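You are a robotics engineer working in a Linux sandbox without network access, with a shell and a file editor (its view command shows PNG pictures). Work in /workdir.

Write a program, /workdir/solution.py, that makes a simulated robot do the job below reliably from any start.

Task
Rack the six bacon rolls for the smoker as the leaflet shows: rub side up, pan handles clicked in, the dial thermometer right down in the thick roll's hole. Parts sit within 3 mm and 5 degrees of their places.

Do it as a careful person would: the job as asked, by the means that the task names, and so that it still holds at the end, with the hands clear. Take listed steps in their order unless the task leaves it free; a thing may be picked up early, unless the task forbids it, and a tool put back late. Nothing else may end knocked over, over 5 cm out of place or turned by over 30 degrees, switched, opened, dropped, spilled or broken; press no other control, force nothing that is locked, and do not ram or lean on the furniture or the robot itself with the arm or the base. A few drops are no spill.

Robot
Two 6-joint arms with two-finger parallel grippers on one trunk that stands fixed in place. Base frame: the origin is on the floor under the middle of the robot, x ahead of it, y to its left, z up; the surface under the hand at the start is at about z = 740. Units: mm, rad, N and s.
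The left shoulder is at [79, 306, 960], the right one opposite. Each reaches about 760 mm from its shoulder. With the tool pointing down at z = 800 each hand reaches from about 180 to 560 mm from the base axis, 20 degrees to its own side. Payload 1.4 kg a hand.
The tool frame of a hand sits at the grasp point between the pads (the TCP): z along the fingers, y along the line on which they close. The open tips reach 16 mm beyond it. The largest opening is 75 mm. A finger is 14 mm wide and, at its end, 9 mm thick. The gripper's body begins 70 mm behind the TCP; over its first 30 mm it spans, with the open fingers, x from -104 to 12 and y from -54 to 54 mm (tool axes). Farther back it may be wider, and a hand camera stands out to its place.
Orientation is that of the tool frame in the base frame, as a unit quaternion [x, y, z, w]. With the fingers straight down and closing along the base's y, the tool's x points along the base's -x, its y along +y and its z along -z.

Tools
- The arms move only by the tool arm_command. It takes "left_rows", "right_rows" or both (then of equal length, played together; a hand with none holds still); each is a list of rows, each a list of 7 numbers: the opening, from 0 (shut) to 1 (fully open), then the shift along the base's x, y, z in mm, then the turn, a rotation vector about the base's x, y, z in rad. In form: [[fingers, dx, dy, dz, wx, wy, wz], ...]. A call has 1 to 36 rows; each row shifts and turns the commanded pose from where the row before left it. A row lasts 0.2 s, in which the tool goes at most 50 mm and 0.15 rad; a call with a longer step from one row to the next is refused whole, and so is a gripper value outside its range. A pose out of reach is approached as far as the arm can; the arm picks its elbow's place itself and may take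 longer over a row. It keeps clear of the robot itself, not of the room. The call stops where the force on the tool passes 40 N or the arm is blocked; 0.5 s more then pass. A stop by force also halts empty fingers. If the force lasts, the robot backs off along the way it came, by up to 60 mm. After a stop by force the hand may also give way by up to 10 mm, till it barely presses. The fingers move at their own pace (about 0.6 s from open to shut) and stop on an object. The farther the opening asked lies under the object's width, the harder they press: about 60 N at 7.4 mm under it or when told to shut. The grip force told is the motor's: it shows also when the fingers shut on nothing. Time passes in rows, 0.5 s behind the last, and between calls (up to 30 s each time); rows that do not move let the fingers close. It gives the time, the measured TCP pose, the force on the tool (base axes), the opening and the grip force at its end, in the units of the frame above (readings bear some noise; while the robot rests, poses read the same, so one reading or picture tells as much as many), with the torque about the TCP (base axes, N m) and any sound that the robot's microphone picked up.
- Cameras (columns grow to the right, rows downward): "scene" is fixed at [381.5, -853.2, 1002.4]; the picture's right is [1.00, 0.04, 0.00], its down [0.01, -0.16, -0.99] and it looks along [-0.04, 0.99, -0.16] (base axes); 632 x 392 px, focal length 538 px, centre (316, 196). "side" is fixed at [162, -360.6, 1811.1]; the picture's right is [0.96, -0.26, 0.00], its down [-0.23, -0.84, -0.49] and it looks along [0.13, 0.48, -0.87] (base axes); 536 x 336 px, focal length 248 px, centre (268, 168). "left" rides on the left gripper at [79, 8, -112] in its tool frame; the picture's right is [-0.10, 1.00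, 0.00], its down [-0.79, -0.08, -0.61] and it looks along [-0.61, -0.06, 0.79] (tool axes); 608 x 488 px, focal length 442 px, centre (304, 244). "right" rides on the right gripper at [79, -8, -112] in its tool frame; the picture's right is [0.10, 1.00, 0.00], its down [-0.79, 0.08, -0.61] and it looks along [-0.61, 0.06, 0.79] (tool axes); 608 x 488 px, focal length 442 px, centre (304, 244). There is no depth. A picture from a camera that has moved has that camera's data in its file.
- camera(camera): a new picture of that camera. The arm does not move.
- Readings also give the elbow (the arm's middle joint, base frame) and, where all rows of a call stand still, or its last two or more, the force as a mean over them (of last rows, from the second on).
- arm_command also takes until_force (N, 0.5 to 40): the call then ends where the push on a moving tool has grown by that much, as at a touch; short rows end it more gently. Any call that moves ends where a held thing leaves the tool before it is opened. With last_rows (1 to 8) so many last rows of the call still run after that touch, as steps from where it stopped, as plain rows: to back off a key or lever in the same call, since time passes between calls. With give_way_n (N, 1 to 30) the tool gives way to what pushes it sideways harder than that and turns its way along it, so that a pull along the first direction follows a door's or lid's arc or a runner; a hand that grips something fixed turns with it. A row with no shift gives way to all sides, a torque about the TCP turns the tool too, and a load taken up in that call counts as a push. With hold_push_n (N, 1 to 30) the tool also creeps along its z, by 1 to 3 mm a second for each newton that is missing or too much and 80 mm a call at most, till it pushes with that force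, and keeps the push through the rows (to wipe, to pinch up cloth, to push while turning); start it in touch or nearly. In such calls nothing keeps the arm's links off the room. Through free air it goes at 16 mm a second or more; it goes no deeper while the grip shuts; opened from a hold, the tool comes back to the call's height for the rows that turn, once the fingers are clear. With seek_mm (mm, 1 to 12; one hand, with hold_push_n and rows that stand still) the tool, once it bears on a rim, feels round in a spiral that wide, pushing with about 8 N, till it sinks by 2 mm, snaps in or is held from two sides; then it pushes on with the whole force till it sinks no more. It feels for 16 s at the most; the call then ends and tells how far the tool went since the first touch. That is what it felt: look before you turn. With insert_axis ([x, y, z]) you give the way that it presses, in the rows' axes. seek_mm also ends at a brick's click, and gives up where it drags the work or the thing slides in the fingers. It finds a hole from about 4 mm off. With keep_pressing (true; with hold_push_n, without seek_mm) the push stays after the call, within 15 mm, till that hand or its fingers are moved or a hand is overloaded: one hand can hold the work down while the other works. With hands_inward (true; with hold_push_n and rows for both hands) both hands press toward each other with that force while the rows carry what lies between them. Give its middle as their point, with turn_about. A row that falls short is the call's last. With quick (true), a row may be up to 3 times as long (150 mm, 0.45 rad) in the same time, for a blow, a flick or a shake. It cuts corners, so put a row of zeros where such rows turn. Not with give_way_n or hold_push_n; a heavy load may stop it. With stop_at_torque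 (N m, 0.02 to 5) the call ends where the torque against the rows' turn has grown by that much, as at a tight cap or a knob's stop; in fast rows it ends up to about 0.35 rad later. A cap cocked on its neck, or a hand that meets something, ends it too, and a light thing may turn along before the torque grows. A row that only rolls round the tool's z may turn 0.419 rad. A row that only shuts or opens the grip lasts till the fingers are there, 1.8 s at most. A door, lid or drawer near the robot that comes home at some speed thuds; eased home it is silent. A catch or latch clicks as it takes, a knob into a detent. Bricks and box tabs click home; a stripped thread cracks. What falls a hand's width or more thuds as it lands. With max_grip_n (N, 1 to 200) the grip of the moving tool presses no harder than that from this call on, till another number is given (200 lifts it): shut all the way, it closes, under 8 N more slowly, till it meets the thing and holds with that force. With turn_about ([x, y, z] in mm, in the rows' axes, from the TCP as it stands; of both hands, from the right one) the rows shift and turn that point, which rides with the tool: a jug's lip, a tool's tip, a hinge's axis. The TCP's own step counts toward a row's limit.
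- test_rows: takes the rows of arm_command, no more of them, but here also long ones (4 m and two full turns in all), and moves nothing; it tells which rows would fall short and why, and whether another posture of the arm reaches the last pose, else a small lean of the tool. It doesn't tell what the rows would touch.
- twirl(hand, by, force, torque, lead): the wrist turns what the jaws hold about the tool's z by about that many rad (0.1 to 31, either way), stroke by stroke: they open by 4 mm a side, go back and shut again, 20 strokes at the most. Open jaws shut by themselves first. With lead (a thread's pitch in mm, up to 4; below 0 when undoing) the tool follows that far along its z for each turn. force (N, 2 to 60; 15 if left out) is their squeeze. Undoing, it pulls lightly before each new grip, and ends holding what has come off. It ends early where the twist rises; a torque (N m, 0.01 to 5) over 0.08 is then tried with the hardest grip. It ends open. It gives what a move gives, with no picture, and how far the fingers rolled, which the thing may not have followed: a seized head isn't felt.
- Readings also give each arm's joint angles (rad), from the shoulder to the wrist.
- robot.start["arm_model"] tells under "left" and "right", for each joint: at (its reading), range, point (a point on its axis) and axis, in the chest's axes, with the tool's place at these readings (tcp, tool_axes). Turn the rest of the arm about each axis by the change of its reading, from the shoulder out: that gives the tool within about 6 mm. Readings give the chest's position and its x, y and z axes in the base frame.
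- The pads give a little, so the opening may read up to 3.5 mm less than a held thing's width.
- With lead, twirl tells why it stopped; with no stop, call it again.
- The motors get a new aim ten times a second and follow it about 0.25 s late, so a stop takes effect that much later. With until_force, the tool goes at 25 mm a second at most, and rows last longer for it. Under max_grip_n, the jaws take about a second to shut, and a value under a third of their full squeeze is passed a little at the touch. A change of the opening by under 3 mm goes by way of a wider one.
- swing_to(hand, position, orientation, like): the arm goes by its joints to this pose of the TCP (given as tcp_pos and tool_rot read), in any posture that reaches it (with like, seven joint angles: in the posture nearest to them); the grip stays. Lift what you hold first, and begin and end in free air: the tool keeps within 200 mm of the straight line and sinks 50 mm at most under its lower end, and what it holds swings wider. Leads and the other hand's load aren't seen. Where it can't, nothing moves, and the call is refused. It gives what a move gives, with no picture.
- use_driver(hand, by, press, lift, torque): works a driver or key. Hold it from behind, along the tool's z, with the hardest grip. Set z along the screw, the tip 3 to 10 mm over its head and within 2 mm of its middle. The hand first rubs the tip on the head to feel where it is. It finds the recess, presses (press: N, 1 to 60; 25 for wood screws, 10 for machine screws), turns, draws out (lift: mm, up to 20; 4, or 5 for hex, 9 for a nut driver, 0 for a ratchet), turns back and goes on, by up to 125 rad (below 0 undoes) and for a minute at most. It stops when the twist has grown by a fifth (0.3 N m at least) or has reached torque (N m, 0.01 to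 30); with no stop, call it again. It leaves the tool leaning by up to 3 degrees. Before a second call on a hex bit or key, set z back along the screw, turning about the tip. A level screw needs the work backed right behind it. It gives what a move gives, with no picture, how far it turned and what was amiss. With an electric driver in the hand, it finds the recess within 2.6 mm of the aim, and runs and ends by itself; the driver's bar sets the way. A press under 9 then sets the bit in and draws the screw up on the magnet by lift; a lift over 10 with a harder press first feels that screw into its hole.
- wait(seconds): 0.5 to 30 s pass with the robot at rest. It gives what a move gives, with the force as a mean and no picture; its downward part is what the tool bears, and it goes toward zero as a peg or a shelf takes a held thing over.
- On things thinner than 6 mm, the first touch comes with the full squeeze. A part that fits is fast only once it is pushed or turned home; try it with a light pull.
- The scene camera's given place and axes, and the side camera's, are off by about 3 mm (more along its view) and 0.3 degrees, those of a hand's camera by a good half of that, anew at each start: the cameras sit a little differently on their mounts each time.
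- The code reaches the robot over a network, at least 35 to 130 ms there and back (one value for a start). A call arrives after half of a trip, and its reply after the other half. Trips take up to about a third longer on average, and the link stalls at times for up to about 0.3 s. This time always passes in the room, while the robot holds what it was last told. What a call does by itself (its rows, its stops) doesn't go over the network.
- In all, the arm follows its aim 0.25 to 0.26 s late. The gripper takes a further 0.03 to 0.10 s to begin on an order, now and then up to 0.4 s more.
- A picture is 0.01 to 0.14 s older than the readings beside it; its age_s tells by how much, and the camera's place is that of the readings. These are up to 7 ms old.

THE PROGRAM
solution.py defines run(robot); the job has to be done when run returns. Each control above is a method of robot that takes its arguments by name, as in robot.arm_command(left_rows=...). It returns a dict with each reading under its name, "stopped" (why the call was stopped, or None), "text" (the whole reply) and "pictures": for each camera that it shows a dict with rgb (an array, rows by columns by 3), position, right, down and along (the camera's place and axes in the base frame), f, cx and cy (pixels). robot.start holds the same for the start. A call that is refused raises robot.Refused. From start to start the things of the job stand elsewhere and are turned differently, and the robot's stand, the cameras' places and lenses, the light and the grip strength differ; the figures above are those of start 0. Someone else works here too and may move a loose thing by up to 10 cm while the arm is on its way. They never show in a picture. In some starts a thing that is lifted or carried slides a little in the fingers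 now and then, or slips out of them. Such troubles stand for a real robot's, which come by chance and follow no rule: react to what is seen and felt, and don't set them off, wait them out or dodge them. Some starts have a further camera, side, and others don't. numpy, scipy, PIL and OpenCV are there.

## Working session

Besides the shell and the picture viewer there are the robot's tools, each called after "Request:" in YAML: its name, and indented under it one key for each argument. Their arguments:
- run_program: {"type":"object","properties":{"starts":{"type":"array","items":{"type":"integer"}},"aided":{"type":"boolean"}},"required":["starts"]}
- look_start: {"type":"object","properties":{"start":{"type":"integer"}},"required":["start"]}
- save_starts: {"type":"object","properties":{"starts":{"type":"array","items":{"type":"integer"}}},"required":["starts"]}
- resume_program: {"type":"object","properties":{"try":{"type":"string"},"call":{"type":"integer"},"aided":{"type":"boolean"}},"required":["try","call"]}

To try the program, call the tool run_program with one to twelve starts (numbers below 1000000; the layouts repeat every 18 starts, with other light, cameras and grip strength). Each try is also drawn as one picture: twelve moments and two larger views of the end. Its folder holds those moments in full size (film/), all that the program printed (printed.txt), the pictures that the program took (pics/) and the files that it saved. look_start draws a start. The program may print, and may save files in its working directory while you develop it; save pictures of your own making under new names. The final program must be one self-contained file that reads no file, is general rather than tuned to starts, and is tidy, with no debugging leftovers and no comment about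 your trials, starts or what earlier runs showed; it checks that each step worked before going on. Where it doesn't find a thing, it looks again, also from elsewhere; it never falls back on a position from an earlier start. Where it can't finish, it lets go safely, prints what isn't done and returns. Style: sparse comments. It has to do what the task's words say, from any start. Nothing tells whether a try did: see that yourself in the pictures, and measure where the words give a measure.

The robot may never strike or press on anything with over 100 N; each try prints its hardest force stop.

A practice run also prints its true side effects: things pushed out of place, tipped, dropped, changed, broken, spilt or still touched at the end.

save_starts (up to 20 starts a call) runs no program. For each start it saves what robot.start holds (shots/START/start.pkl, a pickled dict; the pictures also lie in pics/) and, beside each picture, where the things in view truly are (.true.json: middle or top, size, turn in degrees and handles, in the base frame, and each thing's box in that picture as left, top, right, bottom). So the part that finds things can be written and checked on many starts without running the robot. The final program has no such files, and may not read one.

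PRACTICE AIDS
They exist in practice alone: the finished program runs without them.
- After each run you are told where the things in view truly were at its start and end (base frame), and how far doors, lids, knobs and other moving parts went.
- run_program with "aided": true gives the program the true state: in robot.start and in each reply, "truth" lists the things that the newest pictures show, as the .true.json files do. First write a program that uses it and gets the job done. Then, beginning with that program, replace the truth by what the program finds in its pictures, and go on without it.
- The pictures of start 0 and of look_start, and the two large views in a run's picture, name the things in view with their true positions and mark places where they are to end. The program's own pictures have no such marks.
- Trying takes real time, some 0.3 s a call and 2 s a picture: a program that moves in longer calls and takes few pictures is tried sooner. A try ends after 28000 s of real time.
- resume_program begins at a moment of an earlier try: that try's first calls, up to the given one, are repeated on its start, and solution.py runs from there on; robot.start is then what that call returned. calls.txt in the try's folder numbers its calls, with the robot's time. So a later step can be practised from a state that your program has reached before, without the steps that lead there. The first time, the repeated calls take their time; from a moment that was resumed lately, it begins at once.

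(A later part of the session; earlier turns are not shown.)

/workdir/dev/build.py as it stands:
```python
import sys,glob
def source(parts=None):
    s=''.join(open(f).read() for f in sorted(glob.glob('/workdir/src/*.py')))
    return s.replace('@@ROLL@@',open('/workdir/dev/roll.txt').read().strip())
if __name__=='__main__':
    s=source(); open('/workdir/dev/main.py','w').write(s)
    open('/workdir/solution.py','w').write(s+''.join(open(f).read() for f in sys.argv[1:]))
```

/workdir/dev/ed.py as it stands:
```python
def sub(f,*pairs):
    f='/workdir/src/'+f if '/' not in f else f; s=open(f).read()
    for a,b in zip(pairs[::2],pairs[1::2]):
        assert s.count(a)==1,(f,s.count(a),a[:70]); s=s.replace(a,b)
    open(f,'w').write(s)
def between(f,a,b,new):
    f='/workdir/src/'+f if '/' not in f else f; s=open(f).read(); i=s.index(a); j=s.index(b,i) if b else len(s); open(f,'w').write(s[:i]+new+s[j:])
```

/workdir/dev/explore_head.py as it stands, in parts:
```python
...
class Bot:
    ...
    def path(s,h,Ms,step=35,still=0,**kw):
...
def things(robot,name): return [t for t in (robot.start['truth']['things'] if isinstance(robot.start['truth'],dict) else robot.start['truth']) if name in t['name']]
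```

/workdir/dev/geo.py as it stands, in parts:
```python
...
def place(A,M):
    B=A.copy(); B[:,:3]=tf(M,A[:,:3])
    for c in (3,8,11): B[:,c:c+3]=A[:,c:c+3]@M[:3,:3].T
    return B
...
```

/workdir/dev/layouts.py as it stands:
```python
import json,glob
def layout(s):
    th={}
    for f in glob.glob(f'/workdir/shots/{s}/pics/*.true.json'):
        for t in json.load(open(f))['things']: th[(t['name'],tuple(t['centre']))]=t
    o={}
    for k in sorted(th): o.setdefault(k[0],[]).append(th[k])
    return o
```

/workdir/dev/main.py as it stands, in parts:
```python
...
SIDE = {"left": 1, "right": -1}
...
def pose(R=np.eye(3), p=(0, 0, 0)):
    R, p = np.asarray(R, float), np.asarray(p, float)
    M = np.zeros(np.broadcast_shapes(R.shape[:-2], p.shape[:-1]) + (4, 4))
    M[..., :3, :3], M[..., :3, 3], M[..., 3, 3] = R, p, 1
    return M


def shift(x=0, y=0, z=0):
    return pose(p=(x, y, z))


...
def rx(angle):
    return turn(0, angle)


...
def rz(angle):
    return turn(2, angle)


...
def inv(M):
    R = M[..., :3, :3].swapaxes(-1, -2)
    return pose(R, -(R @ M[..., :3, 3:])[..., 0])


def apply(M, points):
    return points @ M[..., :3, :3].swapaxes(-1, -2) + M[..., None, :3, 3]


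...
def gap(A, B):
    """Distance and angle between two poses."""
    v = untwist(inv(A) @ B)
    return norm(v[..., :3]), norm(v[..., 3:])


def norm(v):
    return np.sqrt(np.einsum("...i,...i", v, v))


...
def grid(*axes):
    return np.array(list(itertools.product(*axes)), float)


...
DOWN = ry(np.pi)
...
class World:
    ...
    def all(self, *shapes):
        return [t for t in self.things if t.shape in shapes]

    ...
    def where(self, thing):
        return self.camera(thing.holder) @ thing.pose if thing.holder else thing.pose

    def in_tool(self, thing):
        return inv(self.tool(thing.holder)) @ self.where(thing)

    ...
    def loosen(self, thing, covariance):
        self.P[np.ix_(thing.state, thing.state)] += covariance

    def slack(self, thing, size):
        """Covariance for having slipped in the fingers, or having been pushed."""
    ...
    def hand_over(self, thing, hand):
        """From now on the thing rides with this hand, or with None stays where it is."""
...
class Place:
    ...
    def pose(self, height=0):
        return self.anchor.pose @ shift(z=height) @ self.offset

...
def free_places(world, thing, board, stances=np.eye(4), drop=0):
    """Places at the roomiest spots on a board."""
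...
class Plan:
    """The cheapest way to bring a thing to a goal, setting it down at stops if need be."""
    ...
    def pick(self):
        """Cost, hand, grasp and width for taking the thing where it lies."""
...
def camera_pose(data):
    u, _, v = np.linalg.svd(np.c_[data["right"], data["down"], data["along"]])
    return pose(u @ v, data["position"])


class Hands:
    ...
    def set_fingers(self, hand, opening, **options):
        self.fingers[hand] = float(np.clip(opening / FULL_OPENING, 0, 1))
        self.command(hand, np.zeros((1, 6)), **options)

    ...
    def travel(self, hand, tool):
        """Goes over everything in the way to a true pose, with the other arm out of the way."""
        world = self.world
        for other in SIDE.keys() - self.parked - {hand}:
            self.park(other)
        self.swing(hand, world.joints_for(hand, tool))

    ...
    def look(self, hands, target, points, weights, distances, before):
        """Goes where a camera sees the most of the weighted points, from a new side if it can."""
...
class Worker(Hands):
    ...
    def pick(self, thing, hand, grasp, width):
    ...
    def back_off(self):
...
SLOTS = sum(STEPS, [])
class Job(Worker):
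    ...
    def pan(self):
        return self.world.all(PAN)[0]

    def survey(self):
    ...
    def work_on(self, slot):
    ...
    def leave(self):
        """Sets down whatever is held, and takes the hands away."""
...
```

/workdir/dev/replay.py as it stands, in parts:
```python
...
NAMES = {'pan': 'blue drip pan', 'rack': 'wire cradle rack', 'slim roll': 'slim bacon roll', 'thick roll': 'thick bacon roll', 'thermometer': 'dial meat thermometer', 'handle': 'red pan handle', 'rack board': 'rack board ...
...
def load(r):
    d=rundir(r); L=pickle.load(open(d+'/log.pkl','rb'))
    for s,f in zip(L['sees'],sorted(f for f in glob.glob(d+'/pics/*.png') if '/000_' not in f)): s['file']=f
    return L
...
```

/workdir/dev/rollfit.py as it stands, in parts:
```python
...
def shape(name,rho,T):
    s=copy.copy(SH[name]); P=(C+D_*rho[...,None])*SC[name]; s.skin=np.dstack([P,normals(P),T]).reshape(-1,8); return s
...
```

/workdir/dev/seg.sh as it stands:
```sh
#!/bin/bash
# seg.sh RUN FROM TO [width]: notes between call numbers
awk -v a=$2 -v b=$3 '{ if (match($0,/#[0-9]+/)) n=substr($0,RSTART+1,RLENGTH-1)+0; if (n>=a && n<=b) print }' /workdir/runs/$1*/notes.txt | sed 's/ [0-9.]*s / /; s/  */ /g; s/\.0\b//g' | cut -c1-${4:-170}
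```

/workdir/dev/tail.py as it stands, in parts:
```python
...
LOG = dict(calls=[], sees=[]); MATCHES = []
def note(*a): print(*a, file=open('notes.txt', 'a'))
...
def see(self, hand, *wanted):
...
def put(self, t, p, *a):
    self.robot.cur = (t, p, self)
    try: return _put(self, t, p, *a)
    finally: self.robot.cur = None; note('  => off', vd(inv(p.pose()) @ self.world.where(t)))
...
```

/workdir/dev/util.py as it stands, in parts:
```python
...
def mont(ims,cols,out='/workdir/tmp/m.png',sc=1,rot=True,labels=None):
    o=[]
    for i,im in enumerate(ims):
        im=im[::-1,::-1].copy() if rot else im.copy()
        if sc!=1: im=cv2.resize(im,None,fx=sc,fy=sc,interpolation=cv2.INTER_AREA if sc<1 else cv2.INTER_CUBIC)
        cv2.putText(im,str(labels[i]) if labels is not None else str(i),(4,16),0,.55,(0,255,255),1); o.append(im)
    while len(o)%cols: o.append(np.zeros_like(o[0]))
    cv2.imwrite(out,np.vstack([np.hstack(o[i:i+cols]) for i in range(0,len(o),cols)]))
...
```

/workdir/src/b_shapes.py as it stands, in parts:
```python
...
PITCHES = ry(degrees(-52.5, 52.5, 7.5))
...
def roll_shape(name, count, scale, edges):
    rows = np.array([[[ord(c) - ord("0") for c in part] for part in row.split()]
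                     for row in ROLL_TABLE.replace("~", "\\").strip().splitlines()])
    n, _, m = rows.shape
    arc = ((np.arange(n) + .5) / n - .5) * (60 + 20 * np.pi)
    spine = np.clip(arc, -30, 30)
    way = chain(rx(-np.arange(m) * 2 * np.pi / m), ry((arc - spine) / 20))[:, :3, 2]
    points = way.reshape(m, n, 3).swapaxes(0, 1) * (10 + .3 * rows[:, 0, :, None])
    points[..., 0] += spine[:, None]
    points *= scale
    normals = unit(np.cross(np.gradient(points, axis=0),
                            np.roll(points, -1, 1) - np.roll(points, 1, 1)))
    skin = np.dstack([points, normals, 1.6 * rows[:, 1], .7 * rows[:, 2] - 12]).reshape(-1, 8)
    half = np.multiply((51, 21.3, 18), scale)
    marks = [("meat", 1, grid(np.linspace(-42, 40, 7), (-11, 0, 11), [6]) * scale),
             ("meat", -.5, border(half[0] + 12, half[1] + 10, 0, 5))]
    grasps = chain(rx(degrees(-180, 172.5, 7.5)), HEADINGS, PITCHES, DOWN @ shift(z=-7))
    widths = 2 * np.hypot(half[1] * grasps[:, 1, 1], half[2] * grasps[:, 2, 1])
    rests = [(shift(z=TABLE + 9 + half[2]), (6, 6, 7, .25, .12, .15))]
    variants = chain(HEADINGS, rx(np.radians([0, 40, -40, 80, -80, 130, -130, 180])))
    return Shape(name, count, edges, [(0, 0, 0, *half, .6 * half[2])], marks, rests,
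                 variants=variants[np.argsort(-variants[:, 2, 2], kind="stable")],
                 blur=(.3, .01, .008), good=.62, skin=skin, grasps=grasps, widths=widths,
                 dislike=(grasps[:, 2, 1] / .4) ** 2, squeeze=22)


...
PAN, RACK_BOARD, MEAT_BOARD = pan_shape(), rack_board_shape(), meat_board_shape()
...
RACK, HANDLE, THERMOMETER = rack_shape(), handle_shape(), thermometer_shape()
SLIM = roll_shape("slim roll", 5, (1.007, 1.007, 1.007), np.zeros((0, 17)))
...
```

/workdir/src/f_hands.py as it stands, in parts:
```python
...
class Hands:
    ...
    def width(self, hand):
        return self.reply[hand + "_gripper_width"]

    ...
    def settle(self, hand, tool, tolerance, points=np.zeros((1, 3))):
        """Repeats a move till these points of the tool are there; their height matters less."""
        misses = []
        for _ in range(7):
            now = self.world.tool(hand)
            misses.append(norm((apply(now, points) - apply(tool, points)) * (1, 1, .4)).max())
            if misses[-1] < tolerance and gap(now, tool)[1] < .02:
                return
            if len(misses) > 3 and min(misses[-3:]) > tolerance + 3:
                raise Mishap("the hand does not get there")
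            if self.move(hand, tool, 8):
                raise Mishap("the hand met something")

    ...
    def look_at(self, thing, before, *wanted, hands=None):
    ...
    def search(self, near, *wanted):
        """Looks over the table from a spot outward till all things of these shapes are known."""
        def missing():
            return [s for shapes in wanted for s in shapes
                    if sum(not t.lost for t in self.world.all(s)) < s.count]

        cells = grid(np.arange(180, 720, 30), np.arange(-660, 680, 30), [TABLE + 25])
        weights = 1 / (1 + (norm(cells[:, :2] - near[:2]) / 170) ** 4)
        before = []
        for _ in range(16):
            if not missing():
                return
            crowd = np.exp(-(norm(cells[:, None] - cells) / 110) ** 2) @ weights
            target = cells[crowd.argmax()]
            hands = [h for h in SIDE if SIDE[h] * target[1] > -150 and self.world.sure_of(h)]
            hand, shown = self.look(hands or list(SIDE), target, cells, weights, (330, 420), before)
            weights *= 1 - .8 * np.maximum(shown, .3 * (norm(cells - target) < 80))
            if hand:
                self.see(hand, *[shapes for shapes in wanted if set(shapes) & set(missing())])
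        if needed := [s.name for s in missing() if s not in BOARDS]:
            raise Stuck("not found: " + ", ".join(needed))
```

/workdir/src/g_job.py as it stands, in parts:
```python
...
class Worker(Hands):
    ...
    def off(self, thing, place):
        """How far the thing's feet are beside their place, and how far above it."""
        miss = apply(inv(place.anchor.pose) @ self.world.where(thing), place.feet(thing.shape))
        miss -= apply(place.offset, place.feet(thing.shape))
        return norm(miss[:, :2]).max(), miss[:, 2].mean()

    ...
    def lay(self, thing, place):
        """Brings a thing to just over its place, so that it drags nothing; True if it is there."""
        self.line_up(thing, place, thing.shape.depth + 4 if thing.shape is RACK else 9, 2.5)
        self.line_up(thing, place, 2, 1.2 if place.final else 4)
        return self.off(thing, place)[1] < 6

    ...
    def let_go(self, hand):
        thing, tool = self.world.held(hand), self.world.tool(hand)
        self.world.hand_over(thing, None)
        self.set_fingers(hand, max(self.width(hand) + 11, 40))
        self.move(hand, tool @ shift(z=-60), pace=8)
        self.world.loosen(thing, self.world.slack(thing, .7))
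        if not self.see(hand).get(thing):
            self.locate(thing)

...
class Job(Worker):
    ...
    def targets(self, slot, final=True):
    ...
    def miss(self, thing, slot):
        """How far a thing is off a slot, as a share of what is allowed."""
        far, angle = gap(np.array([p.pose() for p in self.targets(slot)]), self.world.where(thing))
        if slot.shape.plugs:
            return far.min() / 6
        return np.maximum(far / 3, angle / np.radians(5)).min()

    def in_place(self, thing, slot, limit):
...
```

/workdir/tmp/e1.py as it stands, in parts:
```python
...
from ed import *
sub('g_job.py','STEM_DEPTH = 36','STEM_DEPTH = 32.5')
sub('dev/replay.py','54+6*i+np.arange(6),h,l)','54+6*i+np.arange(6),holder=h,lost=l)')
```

Request:
run_program:
  starts: [7,3,0,11,12,9]
  aided: true

```text
start 7: the program ran to its end; ended at 532 s after 292 calls; force stops 0; side effects: none; picture: runs/019_start7/film.png
truly, at the start (base frame, mm): blue drip pan middle [365.0, -58.0, 755.0], turned -90.0 degrees; wire cradle rack middle [271.0, -401.0, 763.0], turned -90.0 degrees; wire cradle rack middle [409.0, -401.0, 763.0], turned -90.0 degrees; slim bacon roll middle [279.0, 406.0, 766.0], turned -179.0 degrees; slim bacon roll middle [262.0, 268.0, 768.0], turned -91.0 degrees; slim bacon roll middle [268.0, 186.0, 768.0], turned -87.0 degrees; slim bacon roll middle [402.0, 191.0, 768.0], turned -90.0 degrees; slim bacon roll middle [401.0, 270.0, 768.0], turned -85.0 degrees; thick bacon roll middle [401.0, 353.0, 773.0], turned -89.0 degrees; dial meat thermometer middle [502.0, 187.0, 798.0], turned -88.0 degrees; red pan handle middle [506.0, -327.0, 795.0], turned 0.0 degrees; red pan handle middle [505.0, -477.0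, 795.0], turned 0.0 degrees; rack board middle [369.0, -401.0, 758.0], turned -90.0 degrees; white meat board middle [364.0, 272.0, 780.0], turned -88.0 degrees
truly, at the end (base frame, mm): blue drip pan middle [365.0, -58.0, 755.0], turned -90.0 degrees; wire cradle rack middle [424.0, -59.0, 757.0], turned 90.0 degrees; wire cradle rack middle [305.0, -60.0, 757.0], turned -90.0 degrees; slim bacon roll middle [425.0, 20.0, 776.0], turned -90.0 degrees; slim bacon roll middle [306.0, -137.0, 776.0], turned -90.0 degrees; slim bacon roll middle [424.0, -137.0, 776.0], turned -90.0 degrees; slim bacon roll middle [305.0, 20.0, 776.0], turned -90.0 degrees; slim bacon roll middle [425.0, -58.0, 776.0], turned -90.0 degrees; thick bacon roll middle [304.0, -58.0, 781.0], turned -90.0 degrees; dial meat thermometer middle [303.0, -57.0, 810.0], turned -89.0 degrees; red pan handle middle [365.0, 81.0, 789.0], turned -90.0 degrees; red pan handle middle [365.0, -197.0, 789.0], turned 90.0 degrees; rack board middle [369.0, -401.0, 758.0], turned -90.0 degrees; white meat board middle [364.0, 272.0, 780.0], turned -88.0 degrees
truly, parts that move: brown takeout box right front ear turns from 90 (shut) to 0 (open) degrees: -0 at the start, -0 to -0 on the way, -0 at the end; brown takeout box right inner wall turns from 90 (shut) to 0 (open) degrees: 0 at the start, 0 to 0 on the way, 0 at the end
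near right roll: the slim roll does not go down

start 3: the program ran to its end; ended at 558 s after 302 calls; force stops 0; side effects: none; picture: runs/019_start3/film.png
truly, at the start (base frame, mm): blue drip pan middle [315.0, 42.0, 755.0], turned -90.0 degrees; wire cradle rack middle [230.0, -267.0, 763.0], turned -89.0 degrees; wire cradle rack middle [368.0, -265.0, 763.0], turned -89.0 degrees; slim bacon roll middle [229.0, 455.0, 768.0], turned -12.0 degrees; slim bacon roll middle [208.0, 348.0, 768.0], turned -95.0 degrees; slim bacon roll middle [208.0, 266.0, 768.0], turned -91.0 degrees; slim bacon roll middle [342.0, 262.0, 768.0], turned -94.0 degrees; slim bacon roll middle [347.0, 341.0, 768.0], turned -89.0 degrees; thick bacon roll middle [353.0, 423.0, 773.0], turned -93.0 degrees; dial meat thermometer middle [442.0, 250.0, 798.0], turned -92.0 degrees; red pan handle middle [463.0, -189.0, 795.0], turned 1.0 degrees; red pan handle middle [465.0, -339.0, 795.0], turned 1.0 degrees; rack board middle [328.0, -266.0, 758.0], turned -89.0 degrees; white meat board middle [310.0, 345.0, 780.0], turned -92.0 degrees
truly, at the end (base frame, mm): blue drip pan middle [315.0, 42.0, 755.0], turned -90.0 degrees; wire cradle rack middle [254.0, 41.0, 757.0], turned -90.0 degrees; wire cradle rack middle [375.0, 43.0, 757.0], turned -90.0 degrees; slim bacon roll middle [375.0, -35.0, 776.0], turned -90.0 degrees; slim bacon roll middle [253.0, 120.0, 776.0], turned -90.0 degrees; slim bacon roll middle [375.0, 119.0, 776.0], turned -90.0 degrees; slim bacon roll middle [255.0, -36.0, 776.0], turned -90.0 degrees; slim bacon roll middle [376.0, 43.0, 776.0], turned -90.0 degrees; thick bacon roll middle [254.0, 41.0, 781.0], turned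 -91.0 degrees; dial meat thermometer middle [253.0, 42.0, 810.0], turned -49.0 degrees; red pan handle middle [315.0, -97.0, 789.0], turned 90.0 degrees; red pan handle middle [315.0, 181.0, 789.0], turned -90.0 degrees; white meat board middle [310.0, 345.0, 780.0], turned -92.0 degrees; rack board middle [328.0, -266.0, 758.0], turned -89.0 degrees
near right roll: the slim roll has moved

start 0: the program ran to its end; ended at 545 s after 300 calls; force stops 0; side effects: none; picture: runs/019_start0/film.png
truly, at the start (base frame, mm): blue drip pan middle [415.0, 92.0, 755.0], turned -90.0 degrees; wire cradle rack middle [322.0, -240.0, 763.0], turned -89.0 degrees; wire cradle rack middle [460.0, -237.0, 763.0], turned -89.0 degrees; slim bacon roll middle [339.0, 527.0, 766.0], turned -10.0 degrees; slim bacon roll middle [328.0, 392.0, 768.0], turned -93.0 degrees; slim bacon roll middle [331.0, 310.0, 768.0], turned -89.0 degrees; slim bacon roll middle [465.0, 310.0, 768.0], turned -92.0 degrees; slim bacon roll middle [467.0, 389.0, 768.0], turned -87.0 degrees; thick bacon roll middle [541.0, 547.0, 767.0], turned -78.0 degrees; dial meat thermometer middle [565.0, 302.0, 798.0], turned -90.0 degrees; red pan handle middle [555.0, -160.0, 795.0], turned 1.0 degrees; red pan handle middle [558.0, -310.0, 795.0], turned 1.0 degrees; white meat board middle [430.0, 392.0, 780.0], turned -90.0 degrees; rack board middle [420.0, -238.0, 758.0], turned -89.0 degrees
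truly, at the end (base frame, mm): blue drip pan middle [415.0, 92.0, 755.0], turned -90.0 degrees; wire cradle rack middle [355.0, 92.0, 757.0], turned 90.0 degrees; wire cradle rack middle [476.0, 92.0, 757.0], turned -90.0 degrees; slim bacon roll middle [476.0, 13.0, 776.0], turned -90.0 degrees; slim bacon roll middle [476.0, 170.0, 776.0], turned -90.0 degrees; slim bacon roll middle [476.0, 92.0, 776.0], turned -89.0 degrees; slim bacon roll middle [355.0, 170.0, 776.0], turned -90.0 degrees; slim bacon roll middle [355.0, 14.0, 776.0], turned -90.0 degrees; thick bacon roll middle [354.0, 92.0, 781.0], turned -91.0 degrees; dial meat thermometer middle [355.0, 93.0, 810.0], turned -166.0 degrees; red pan handle middle [415.0, -47.0, 789.0], turned 90.0 degrees; red pan handle middle [415.0, 231.0, 789.0], turned 90.0 degrees; white meat board middle [430.0, 392.0, 780.0], turned -90.0 degrees; rack board middle [420.0, -238.0, 758.0], turned -89.0 degrees
truly, parts that move: smoker lid turns from 0 (shut) to 102 (open) degrees: -0 at the start, -0 to -0 on the way, -0 at the end; smoker chimney cap turns from 0 (shut) to 100 (open) degrees: 100 at the start, 100 to 100 on the way, 100 at the end
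thermometer: it does not sit right

start 11: the program ran to its end; ended at 699 s after 396 calls; force stops 0; side effects: none; picture: runs/019_start11/film.png
truly, at the start (base frame, mm): blue drip pan middle [515.0, 42.0, 755.0], turned -90.0 degrees; wire cradle rack middle [413.0, -287.0, 763.0], turned -89.0 degrees; wire cradle rack middle [550.0, -285.0, 763.0], turned -89.0 degrees; slim bacon roll middle [391.0, 451.0, 768.0], turned -63.0 degrees; slim bacon roll middle [425.0, 338.0, 768.0], turned -91.0 degrees; slim bacon roll middle [431.0, 256.0, 768.0], turned -87.0 degrees; slim bacon roll middle [565.0, 262.0, 768.0], turned -90.0 degrees; slim bacon roll middle [564.0, 341.0, 768.0], turned -85.0 degrees; thick bacon roll middle [582.0, 487.0, 770.0], turned -3.0 degrees; dial meat thermometer middle [665.0, 258.0, 798.0], turned -88.0 degrees; red pan handle middle [645.0, -208.0, 795.0], turned 1.0 degrees; red pan handle middle [648.0, -358.0, 795.0], turned 1.0 degrees; white meat board middle [527.0, 342.0, 780.0], turned -88.0 degrees; rack board middle [510.0, -285.0, 758.0], turned -89.0 degrees
truly, at the end (base frame, mm): blue drip pan middle [515.0, 42.0, 755.0], turned -90.0 degrees; wire cradle rack middle [453.0, 42.0, 757.0], turned -90.0 degrees; wire cradle rack middle [574.0, 43.0, 757.0], turned -90.0 degrees; slim bacon roll middle [576.0, -35.0, 776.0], turned -90.0 degrees; slim bacon roll middle [575.0, 120.0, 776.0], turned -90.0 degrees; slim bacon roll middle [576.0, 43.0, 776.0], turned -90.0 degrees; slim bacon roll middle [454.0, -34.0, 776.0], turned -90.0 degrees; slim bacon roll middle [453.0, 120.0, 776.0], turned -90.0 degrees; thick bacon roll middle [454.0, 42.0, 781.0], turned -90.0 degrees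; dial meat thermometer middle [456.0, 43.0, 810.0], turned -58.0 degrees; red pan handle middle [515.0, -97.0, 789.0], turned -90.0 degrees; red pan handle middle [515.0, 181.0, 789.0], turned 90.0 degrees; white meat board middle [527.0, 342.0, 780.0], turned -88.0 degrees; rack board middle [511.0, -285.0, 758.0], turned -89.0 degrees
truly, parts that move: smoker lid turns from 0 (shut) to 102 (open) degrees: -0 at the start, -0 to -0 on the way, -0 at the end; brown takeout box right inner wall turns from 90 (shut) to 0 (open) degrees: 0 at the start, 0 to 0 on the way, 0 at the end
near right roll: the slim roll has moved
thick roll: the thick roll does not go down
thermometer: it does not sit right

start 12: the program ran to its end; ended at 626 s after 328 calls; force stops 0; side effects: none; picture: runs/019_start12/film.png
truly, at the start (base frame, mm): blue drip pan middle [415.0, -8.0, 755.0], turned -90.0 degrees; wire cradle rack middle [334.0, -313.0, 763.0], turned -90.0 degrees; wire cradle rack middle [472.0, -312.0, 763.0], turned -90.0 degrees; slim bacon roll middle [347.0, 488.0, 760.0], turned -12.0 degrees; slim bacon roll middle [321.0, 313.0, 768.0], turned -91.0 degrees; slim bacon roll middle [327.0, 231.0, 768.0], turned -87.0 degrees; slim bacon roll middle [461.0, 236.0, 768.0], turned -90.0 degrees; slim bacon roll middle [460.0, 315.0, 768.0], turned -85.0 degrees; thick bacon roll middle [527.0, 493.0, 767.0], turned 83.0 degrees; dial meat thermometer middle [561.0, 232.0, 798.0], turned -88.0 degrees; red pan handle middle [568.0, -237.0, 795.0], turned 0.0 degrees; red pan handle middle [568.0, -387.0, 795.0], turned 0.0 degrees; rack board middle [432.0, -312.0, 758.0], turned -90.0 degrees; white meat board middle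 [423.0, 317.0, 780.0], turned -88.0 degrees
truly, at the end (base frame, mm): blue drip pan middle [415.0, -8.0, 755.0], turned -90.0 degrees; wire cradle rack middle [475.0, -8.0, 757.0], turned 90.0 degrees; wire cradle rack middle [354.0, -7.0, 757.0], turned -90.0 degrees; slim bacon roll middle [475.0, -8.0, 776.0], turned -90.0 degrees; slim bacon roll middle [355.0, 70.0, 776.0], turned -90.0 degrees; slim bacon roll middle [355.0, -85.0, 776.0], turned -90.0 degrees; slim bacon roll middle [475.0, -84.0, 776.0], turned -89.0 degrees; slim bacon roll middle [475.0, 69.0, 776.0], turned -90.0 degrees; thick bacon roll middle [356.0, -9.0, 781.0], turned -90.0 degrees; dial meat thermometer middle [355.0, -9.0, 810.0], turned 152.0 degrees; red pan handle middle [415.0, 131.0, 789.0], turned 90.0 degrees; red pan handle middle [415.0, -147.0, 789.0], turned -91.0 degrees; white meat board middle [423.0, 317.0, 780.0], turned -88.0 degrees; rack board middle [432.0, -312.0, 758.0], turned -90.0 degrees
truly, parts that move: smoker lid turns from 0 (shut) to 102 (open) degrees: -0 at the start, -0 to -0 on the way, -0 at the end; smoker chimney cap turns from 0 (shut) to 100 (open) degrees: 100 at the start, 100 to 100 on the way, 100 at the end
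near right roll: something has moved
thick roll: the thick roll has moved

start 9: the program ran to its end; ended at 546 s after 330 calls; force stops 0; side effects: none; picture: runs/019_start9/film.png
truly, at the start (base frame, mm): blue drip pan middle [465.0, -8.0, 755.0], turned -90.0 degrees; wire cradle rack middle [374.0, -340.0, 763.0], turned -93.0 degrees; wire cradle rack middle [511.0, -347.0, 763.0], turned -93.0 degrees; slim bacon roll middle [383.0, 428.0, 765.0], turned 124.0 degrees; slim bacon roll middle [378.0, 292.0, 768.0], turned -93.0 degrees; slim bacon roll middle [381.0, 210.0, 768.0], turned -89.0 degrees; slim bacon roll middle [515.0, 210.0, 768.0], turned -92.0 degrees; slim bacon roll middle [517.0, 289.0, 768.0], turned -87.0 degrees; thick bacon roll middle [520.0, 372.0, 773.0], turned -91.0 degrees; dial meat thermometer middle [615.0, 202.0, 798.0], turned -90.0 degrees; red pan handle middle [611.0, -277.0, 795.0], turned -3.0 degrees; red pan handle middle [604.0, -426.0, 795.0], turned -3.0 degrees; white meat board middle [480.0, 292.0, 780.0], turned -90.0 degrees
truly, at the end (base frame, mm): blue drip pan middle [465.0, -8.0, 755.0], turned -90.0 degrees; wire cradle rack middle [526.0, -9.0, 757.0], turned -90.0 degrees; wire cradle rack middle [405.0, -5.0, 757.0], turned 90.0 degrees; slim bacon roll middle [406.0, 72.0, 776.0], turned -90.0 degrees; slim bacon roll middle [406.0, -84.0, 776.0], turned -90.0 degrees; slim bacon roll middle [526.0, -9.0, 776.0], turned -90.0 degrees; slim bacon roll middle [525.0, -85.0, 776.0], turned -90.0 degrees; slim bacon roll middle [525.0, 69.0, 776.0], turned -90.0 degrees; thick bacon roll middle [404.0, -5.0, 781.0], turned -90.0 degrees; dial meat thermometer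 middle [405.0, -4.0, 810.0], turned -46.0 degrees; red pan handle middle [465.0, -147.0, 789.0], turned 90.0 degrees; red pan handle middle [465.0, 131.0, 789.0], turned 90.0 degrees; rack board middle [471.0, -345.0, 758.0], turned -93.0 degrees; white meat board middle [480.0, 292.0, 780.0], turned -90.0 degrees; smoker lid middle [61.0, 799.0, 872.0], turned to -0.0 degrees (shut 0.0, open 102.0)
truly, parts that move: smoker lid turns from 0 (shut) to 102 (open) degrees: -0 at the start, -0 to -0 on the way, -0 at the end; brown takeout box right front ear turns from 90 (shut) to 0 (open) degrees: -0 at the start, -0 to -0 on the way, -0 at the end; brown takeout box right outer wall turns from 90 (shut) to 0 (open) degrees: 0 at the start, 0 to 0 on the way, 0 at the end
near left roll: the slim roll does not go down
```

```bash
cd /workdir; cp -r src tmp/src_019; python dev/track.py 019_start7 019_start3 019_start0 019_start11 019_start12 019_start9; grep -n -B14 "MISHAP" runs/019_start9/notes.txt | cut -d- -f2- | sed 's/ [0-9.]*s / /; s/  */ /g; s/\.0\b//g' | cut -c1-200
```

```text
019_start7 #41 fr(-1,-1;0) #58 nr(0,-2;0) #89 frr(-1,-1;0) #109 fmr(-0,0;0) #128 flr(-0,0;0) #171 nrr(1,-1;0) #189 nlr(0,0;0) #215 tr(-1,0;0) #266 lh(0,0;0) #284 rh(0,0;0)
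019_start3 #44 fr(-0,1;0) #72 nr(-1,1;0) #96 frr(-0,2;0) #122 fmr(1,1;0) #141 flr(-0,-1;0) #166 nrr(0,1;0) #185 nlr(-2,1;0) #188 nr(-1,-1;0) #212 tr(-1,-1;-1) #271 lh(0,0;0) #294 rh(0,0;0)
019_start0 #45 fr(1,0;0) #64 nr(0,1;0) #89 frr(1,-1;0) #111 fmr(1,0;1) #132 flr(1,0;0) #151 nrr(0,0;0) #170 nlr(0,1;0) #192 tr(-1,0;-1) #272 lh(0,0;0) #292 rh(0,0;0)
019_start11 #57 nr(-2,1;0) #79 fr(-1,1;0) #131 frr(1,1;0) #155 fmr(1,1;0) #173 flr(-0,0;0) #196 nrr(-1,2;0) #214 nlr(-2,0;0) #274 tr(0,0;0) #368 lh(0,0;0) #388 rh(0,0;0)
019_start12 #64 fr(-1,-2;0) #84 nr(-1,1;0) #111 frr(-1,1;1) #114 fr(-0,0;0) #132 fmr(-0,0;0) #154 flr(-0,-1;0) #176 nrr(0,1;1) #179 nrr(0,1;0) #197 nlr(0,0;0) #240 tr(1,0;0) #301 lh(0,0;0) #320 rh(0,0;-1)
019_start9 #43 fr(1,-1;0) #61 nr(0,1;0) #96 frr(-0,0;0) #118 fmr(1,0;0) #121 fmr(1,-1;0) #136 flr(-0,-1;0) #172 nrr(1,0;0) #175 nr(0,-1;0) #223 nlr(1,0;0) #247 tr(-1,1;0) #250 nr(0,3;0) #250 nlr(1,2;0) #250 nrr(1,2;0) #250 tr(-1,3;0) #304 lh(0,0;0) #322 rh(0,0;0)
 #179 l thick 0.86/0.7, slim3 0.83/1
 #181 l thick 0.82/0.6, slim3 0.84/1
 #183 l thick 0.77/0.5, slim3 0.82/1
 #187 l thick 0.84/0.7, slim3 0.81/1 (0.9,0.3,1.6;-2,1)
PUT slim3 w=42.2 final=False at [470.5 268.9 768.5] z=[-0.02, 0.13, -0.99] intool [ 0. -0.6 6.8]
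 #189 l slim3 0.78/1 (0.6,1.9,-0.5;0,-1)
LOCATE meatB
 #191 l slim3 0.77/1 (1.3,0.4,-0.1;-0,-0), ther 0.89/0.8 (1.4,-0.1,0.1;0,1), meatB 0.95/0.6
 #193 l slim3 0.79/1 (0.5,3.2,-1;1,-1)
 m#194 [ 0.3 0.4 8.7 -0. -0.2 -0.1] F [0.4, -0.6, -1]
 #195 l slim3 0.79/1 (0.1,3.4,-0.9;1,-1)
 #196 l slim3 0.79/1 (0.1,3.5,-0.9;1,-1)
 #197 l slim3 0.79/1 (0.1,3.6,-0.9;1,-1)
 #198 l slim3 0.79/1 (0,3.6,-1;1,-1)
145:MISHAP the slim roll does not go down
```

```bash
cd /workdir && dev/seg.sh 019_start9 196 200; echo; dev/seg.sh 019_start9 236 252 260; echo; grep -B12 "MISHAP" runs/019_start7/notes.txt | sed 's/ [0-9.]*s / /; s/  */ /g; s/\.0\b//g' | cut -c1-170; echo;  grep -B16 "MISHAP it" runs/019_start0/notes.txt | sed 's/ [0-9.]*s / /; s/  */ /g; s/\.0\b//g' | cut -c1-200
```

```text
 #196 l slim3 0.79/1 (0.1,3.5,-0.9;1,-1)
 #197 l slim3 0.79/1 (0.1,3.6,-0.9;1,-1)
 #198 l slim3 0.79/1 (0,3.6,-1;1,-1)
MISHAP the slim roll does not go down
 => off [-0.3 -0.2 8.7 0.1 -0.4 0.1]
BACK_OFF 
WORK_ON near left roll
PUT slim3 w=42.2 final=False at [395.2 313. 768.5] z=[-0.01, 0.13, -0.99] intool [-0.3 -0.5 7.1]

 #236 l thick 0.90/0.9
 #238 l thick 0.90/1
 #241 l thick 0.91/1 (-0.1,1.4,1.3;0,1)
PUT thick w=53.6 final=True at [411. 11.7 781.1] z=[-0, -0.01, -1] intool [-1.2 0.5 4.8]
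 #243 l pan 0.88/0.3, slim1 0.87/0.8, thick 0.92/1 (-0,-0.1,0.7;-0,-1), slim3 0.91/0.8
 m#244 [-0. 0.2 8.6 0.2 -0.1 0.1] F [-3.4, 2.3, -1.1]
 #245 l slim1 0.89/0.7, thick 0.92/1 (-0.3,1,1;0,-1), slim3 0.86/0.6
 m#246 [-0.3 0.9 1.5 -0. -0.3 0. ] F [3.1, -1, -0.8]
 #247 l slim1 0.91/0.5, thick 0.92/1 (-0,-0.1,1.5;0,-1), slim3 0.87/0.6, rack0 0.84/0.1
 #250 l pan 0.90/0.5, slim1 0.87/0.8 (0.2,-2.1,0.3;-0,0), thick 0.91/0.9, slim3 0.88/0.8 (0.3,-1.5,0.4;-0,0), slim4 0.83/0.7, rack0 0.95/0.1 (-0.3,-2.7,1;-0,0), rack1 0.90/0.2
 => off [ 0.1 2.2 0.2 -0.2 -0.2 -0.1]
 #252 l pan 0.79/0.5, slim0 0.80/0.3, slim1 0.85/0.8 (-0,-1.9,0.3;-0,0), thick 0.90/1, slim3 0.84/0.8, slim4 0.87/0.8, rack0 0.91/0.4 (-0.3,-2.3,1;-0,0), rack1 0.95/0.3
INSPECT thick roll

PICK slim0 left w=43 at [270.9 273. 768.6] z=[-0.01, -0.02, -1] y=[0.02, 1, -0.03]
 #130 l pan 0.81/0.1, slim0 0.92/1 (-0.4,1.4,0.2;0,1), meatB 1.00/0.2
 #132 l slim0 0.93/1
 #134 l slim0 0.93/1
 #137 l slim0 0.94/1 (0.3,0.7,0.5;0,1)
PUT slim0 w=42 final=False at [282.5 272.9 768.5] z=[0, 0, -1] intool [-0.1 0.6 6.9]
 #139 l slim0 0.91/1 (1.4,0.2,0;0,-1), slim3 0.92/0.4
 m#140 [ 0.9 -0.5 8.6 0. 0.1 -0.2] F [-0.1, 1.4, -0.8]
 #141 l slim0 0.92/1 (1.4,0.3,-0.3;-0,-2)
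 #142 l slim0 0.92/1 (1.5,0.3,-0.3;0,-2)
 #143 l slim0 0.92/1 (1.5,0.3,-0.3;0,-2)
 #144 l slim0 0.92/1 (1.5,0.2,-0.3;0,-2)
MISHAP the slim roll does not go down

 #203 l slim2 0.67/0.2, ther 0.91/0.8 (1.2,1.4,0.2;0,1), meatB 0.88/0.2
 #205 l ther 0.86/0.8, meatB 0.95/0.3
 #207 l ther 0.86/0.8, meatB 0.96/0.3
 #211 l ther 0.74/0.9 (2.1,0.4,0.1;0,1)
PUT ther w=45.3 final=True at [368.7 85.9 851.1] z=[0.08, -0.32, -0.94] intool [-2.1 -0.1 1.9]
 #213 l pan 0.96/0.1, slim0 0.82/0.9, ther 0.84/0.9 (1.3,0.4,0.3;0,-1), slim3 0.88/0.9, thick 0.84/0.5, slim4 0.85/1, rack0 0.92/0.1
 m#214 [ 0.5 -0.9 36.5 -0. 0.3 -0.2] F [-1.6, -0.7, 0.3]
 m#215 [-0.2 -1.4 35.8 -0.1 0. -0.1] F [1.2, -0.9, 0.8]
 m#216 [ 0.3 -0.6 36.3 0.1 -0.1 -0. ] F [-0.4, 0.7, -0.4]
 #217 l pan 0.91/0.1, slim0 0.82/0.6, ther 0.84/0.9 (0.6,0.8,0.7;0,-1), slim3 0.87/0.8, thick 0.85/0.7, slim4 0.88/1
 m#218 [ 0. 0.8 25.7 0. -0.1 -0.1] F [0.6, -0.8, -0.2]
 m#219 [ 0.6 0.1 -0.5 0. -0.1 -0.1] F [-1.2, 0.1, 7.3]
 #222 l pan 0.91/0.2, slim0 0.81/0.4, ther 0.74/0.8 (1.3,1.1,0.3;0,-1), slim3 0.87/1, thick 0.84/0.8, slim4 0.87/0.8
 => off [-0.8 4.2 -0.2 -2.6 -0.8 -0.2]
 #224 l pan 0.93/0.2, slim0 0.78/0.8, ther 0.77/0.8, slim3 0.84/1, thick 0.80/0.7, slim4 0.80/0.4, rack0 0.97/0.2, rack1 0.96/0.1
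 #226 l pan 0.94/0.7, slim0 0.88/1, slim1 0.87/0.8, ther 0.96/0.8, slim3 0.89/0.8, thick 0.89/0.4, rack0 0.93/0.3, rack1 0.96/0.2
MISHAP it does not sit right
```

```bash
cd /workdir && python - <<'E'
import sys; sys.path.insert(0,'dev')
from ed import *
sub('f_hands.py','''            misses.append(norm((apply(now, points) - apply(tool, points)) * (1, 1, .4)).max())
''','''            miss = (apply(now, points) - apply(tool, points)) * (1, 1, min(tolerance / 2, 1))
            misses.append(norm(miss).max())
''')
sub('b_shapes.py','HEADINGS, PITCHES, DOWN @ shift(z=-7))','HEADINGS, PITCHES, DOWN @ shift(z=-9))')
sub('g_job.py','1.2 if place.final else 4)','1.2 if place.final else 2.5)','max(self.width(hand) + 11, 40)','max(self.width(hand) + 9, 36)',
'''        far, angle = gap(np.array([p.pose() for p in self.targets(slot)]), self.world.where(thing))
        if slot.shape.plugs:
            return far.min() / 6
        return np.maximum(far / 3, angle / np.radians(5)).min()
''','''        places, M = self.targets(slot), self.world.where(thing)
        if slot.shape.plugs:
            aside, above = min(self.off(thing, place) for place in places)
            return max(aside / 7, abs(above) / 3.5)
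        far, angle = gap(np.array([place.pose() for place in places]), M)
        return np.maximum(far / 3, angle / np.radians(5)).min()
''','''        before = []
        for hand in SIDE:
            self.look_at(self.pan''','''        before = []
        for thing in self.done.values():
            self.world.loosen(thing, self.world.slack(thing, .4))
        for hand in SIDE:
            self.look_at(self.pan''')
E
python - <<'E'
import sys; sys.path.insert(0,'/workdir/dev')
from replay import *
from layouts import layout
for r in (7,3,0,11,12,9):
    L=load(f'019_start{r}'); print(r,[ (t['tilt'],t['centre']) for s in L['sees'][-6:] for t in s['truth'] if 'thermo' in t['name']][-1:],[ (t['tilt'],t['centre']) for s in L['sees'][-6:] for t in s['truth'] if 'thick' in t['name']][-1:])
o=layout(15); print(o[NAMES['thermometer']],o[NAMES['meat board']])
E
ls runs/008_start15 runs/008_start15/pics | head -40
```

```text
7 [(3, [303.0, -57.0, 810.0])] [(0, [304.0, -58.0, 781.0])]
3 [(2, [253.0, 42.0, 810.0])] [(0, [254.0, 41.0, 781.0])]
0 [(3, [355.0, 93.0, 810.0])] [(0, [354.0, 92.0, 781.0])]
11 [(4, [456.0, 43.0, 810.0])] [(0, [454.0, 42.0, 781.0])]
12 [(2, [355.0, -9.0, 810.0])] [(0, [356.0, -9.0, 781.0])]
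9 [(4, [405.0, -4.0, 810.0])] [(0, [404.0, -5.0, 781.0])]
[{'name': 'dial meat thermometer', 'centre': [552.0, 178.0, 765.0], 'size': [47.0, 47.0, 81.0], 'yaw': 86.0, 'tilt': 94, 'foot_top_z': [736.0, 795.0], 'box': [208, 286, 228, 350]}] [{'name': 'white meat board', 'centre': [418.0, 308.0, 780.0], 'size': [245.0, 330.0, 80.0], 'yaw': -95.0, 'tilt': 0, 'foot_top_z': [740.0, 820.0], 'box': [179, 0, 512, 357]}]
runs/008_start15:
calls.txt
data.pkl
film
film.png
pics
printed.txt
solution.py

runs/008_start15/pics:
000_left.json
000_left.png
000_right.json
000_right.png
000_scene.json
000_scene.png
000_side.json
000_side.png
003_left.json
003_left.png
006_left.json
006_left.png
008_left.json
008_left.png
011_left.json
011_left.png
013_left.json
013_left.png
016_left.json
016_left.png
018_left.json
018_left.png
021_left.json
021_left.png
024_left.json
024_left.png
026_left.json
026_left.png
029_left.json
029_left.png
```

```bash
cd /workdir && python - <<'E'
import sys,json; sys.path.insert(0,'/workdir/dev')
from replay import *
ims=[];lab=[];c=[]
for f in sorted(glob.glob('runs/008_start15/pics/*left.json')):
    d=json.load(open(f)); d=d.get('camera',d) if isinstance(d.get('camera'),dict) else d
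    if 'position' not in d: print(d); break
    C=camera_pose(d); X=apply(inv(C),np.array([[552,178,765.]]))[0]; uv=X[:2]/X[2]*442+(304,244)
    if X[2]>0 and 30<uv[0]<580 and 30<uv[1]<330: c.append((X[2],f,uv))
for z,f,uv in sorted(c)[:4]:
    im=cv2.imread(f[:-4]+'png'); ims.append(cv2.resize(cv2.getRectSubPix(im,(220,220),tuple(uv)),(330,330),interpolation=cv2.INTER_CUBIC)); lab.append(f[-14:]+' %d'%z)
mont(ims,4,labels=lab); print(len(c))
E
```

```text
9
```

View /workdir/tmp/m.png

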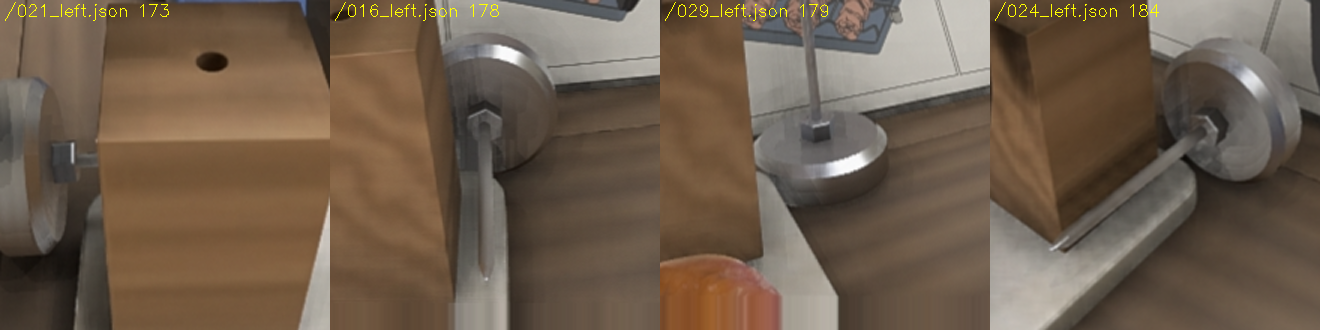

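```bash
cd /workdir && grep -B4 "slipped" runs/017_start13/notes.txt | cut -c1-220; python - <<'E'
import sys; sys.path.insert(0,'/workdir/dev')
from replay import *
L=load('019_start12')
for s in L['sees']:
    ms=[m[2] for m in s['matches'] if m[0]=='thick roll' and m[2]]
    tr=[t for t in s['truth'] if 'thick' in t['name']]
    if ms and s['n']<222: print(s['n'],len(ms),'%.2f/%.1f'%max((m[1],m[2]) for m in ms),tr and (tr[0]['tilt'],tr[0]['yaw']),end=' | ')
E
echo; grep -A22 "WORK_ON thick" runs/019_start12/notes.txt | grep -v "^ *#\|m#" | head -12 | cut -c1-170
```

```text
 #62 r 0.1s rack1 0.93/0.5
 #65 r 0.1s rack1 0.93/0.4 (0.1,-1.5,0.4;-0,0)
PUT rack1 w=56.8 final=True at [359.9 -60.1 744. ] z=[0.0, -0.0, -1.0] intool [ 0.3 -0.5 21.2]
   #66 stopped in row 17 (right hand): the held thing left the tool; the commanded pose is now the measured one F [0.9, 2.2, -1.0]
MISHAP the rack slipped out
11 13 0.74/0.8 (77, 83.0) | 13 14 0.72/0.7 (77, 83.0) | 15 6 0.75/0.8 (77, 83.0) | 19 16 0.62/1.0 (77, 83.0) | 22 16 0.59/1.0 (77, 83.0) | 25 17 0.42/1.0 (77, 83.0) | 27 4 0.71/1.0 (77, 83.0) | 29 16 0.41/0.7 (77, 83.0) | 33 32 0.76/1.0 (77, 83.0) | 35 18 0.76/1.0 (77, 83.0) | 116 3 0.60/0.6 (77, 83.0) | 118 3 0.51/0.4 (77, 83.0) | 123 3 0.49/0.4 (77, 83.0) | 136 3 0.48/0.7 (77, 83.0) | 159 4 0.79/0.8 (77, 83.0) | 161 15 0.73/0.8 (77, 83.0) | 205 1 0.71/1.0 (77, 83.0) | 207 1 0.69/1.0 (77, 83.0) | 209 1 0.64/1.0 (77, 83.0) | 212 1 0.65/1.0 (77, 86.0) | 214 1 0.67/1.0 (27, 1.0) | 217 1 0.67/1.0 (26, 2.0) | 218 1 0.67/1.0 (26, 2.0) | 220 1 0.66/1.0 (27, 2.0) | 
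WORK_ON thick roll
PICK thick left w=48 at [537.7 498.1 768.7] z=[0.45, -0.36, -0.82] y=[0.08, 0.93, -0.37]
PUT thick w=53.4 final=False at [435.  321.2 779.7] z=[0.48, -0.48, -0.74] intool [-0.5  1.3  7.4]
  => off [  8.7  12.5 -10.9 -13.7  -2.2  -0.3]
WORK_ON thick roll
PICK thick left w=55 at [409.8 327.3 776.6] z=[-0.28, 0.03, -0.96] y=[-0.96, -0.03, 0.28]
MISHAP the thick roll has moved
BACK_OFF 
MISHAP out of reach
WORK_ON thick roll
PICK thick left w=55 at [407.1 318.3 772.3] z=[-0.05, 0.02, -1.0] y=[-1.0, -0.0, 0.05]
PUT thick w=53.6 final=True at [360.1  -7.2 781.1] z=[0.0, 0.0, -1.0] intool [ 0.  -0.1  7.8]
```

```bash
cd /workdir && cat dev/tail.py > tmp/data.py && cat >> tmp/data.py <<'E'

def around(job,target,n,dist=(170,220)):
    before=[]; pts=target+grid((-45,45),(-45,45),(-15,15))
    for k in range(n):
        try:
            hands=['left','right'] if target[1]<250 and k%3==2 else ['left' if target[1]>-100 else 'right']
            h,_=job.look(hands,target,pts,np.ones(len(pts)),dist,before)
            if h:
                job.see(h)
                for t in job.world.things: t.lost=False
        except Mishap: pass
def tip(job,t,ang):
    w=job.world; board=w.all(MEAT_BOARD)[0]; goals=free_places(w,t,board,rx(np.radians(ang)),drop=3)
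    c,*how=Plan(w,t,goals).pick(); note('TIP',ang,c)
    job.pick(t,*how); c,p=Plan(w,t,goals,leeway=1).put(); job.put(t,p); t.lost=False; LOG.setdefault('tips',[]).append((job.robot.n,w.things.index(t),ang,p.pose()))
def _run(robot):
    job=Job(robot); w=job.world
    try: job.survey()
    except Stuck as e: print(e)
    y=job.pan.pose[1,3]
    if abs(y+58)<22:
        for s in SLOTS[:5]:
            while s not in job.done:
                try: job.work_on(s)
                except Mishap: job.back_off()
        job.locate=lambda t: None
        job.watch=lambda h,t: job.see(h)
        A,B=[t for t in w.all(SLIM) if t not in job.done.values()]
        for t,a in ((A,80),(B,-80),(A,130),(A,180)):
            try: tip(job,t,a)
            except Exception as e: note('FAILED',repr(e)); job.back_off()
            if a!=130: around(job,t.pose[:3,3],12)
    elif abs(y+8)<22: around(job,job.pan.pose[:3,3]+(137,186,25),14,(150,200,300))
    else:
        for t,(x,yy,a) in zip(w.all(HANDLE),((60,-100,.3),(-60,150,-.9))):
            c,*how=Plan(w,t,job.targets(SLOTS[-1])).pick(); job.pick(t,*how); h=t.holder
            M=shift(*(job.pan.pose[:3,3]+(x,yy*(1 if yy>0 else 1.9),70)))@rz(a)@rx(.3)
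            job.travel(h,M@inv(w.in_tool(t))); w.hand_over(t,None); job.set_fingers(h,70); t.lost=True; job.see(h)
            tr=min((u for u in robot.truth if 'handle' in u['name']),key=lambda u:norm(u['centre']-M[:3,3]),default=None); note('DROPPED',tr)
            before=[]; around(job,M[:3,3]-(0,0,60),8,(200,300))
    job.leave()
E
python dev/build.py tmp/data.py
```

```text
(no output)
```

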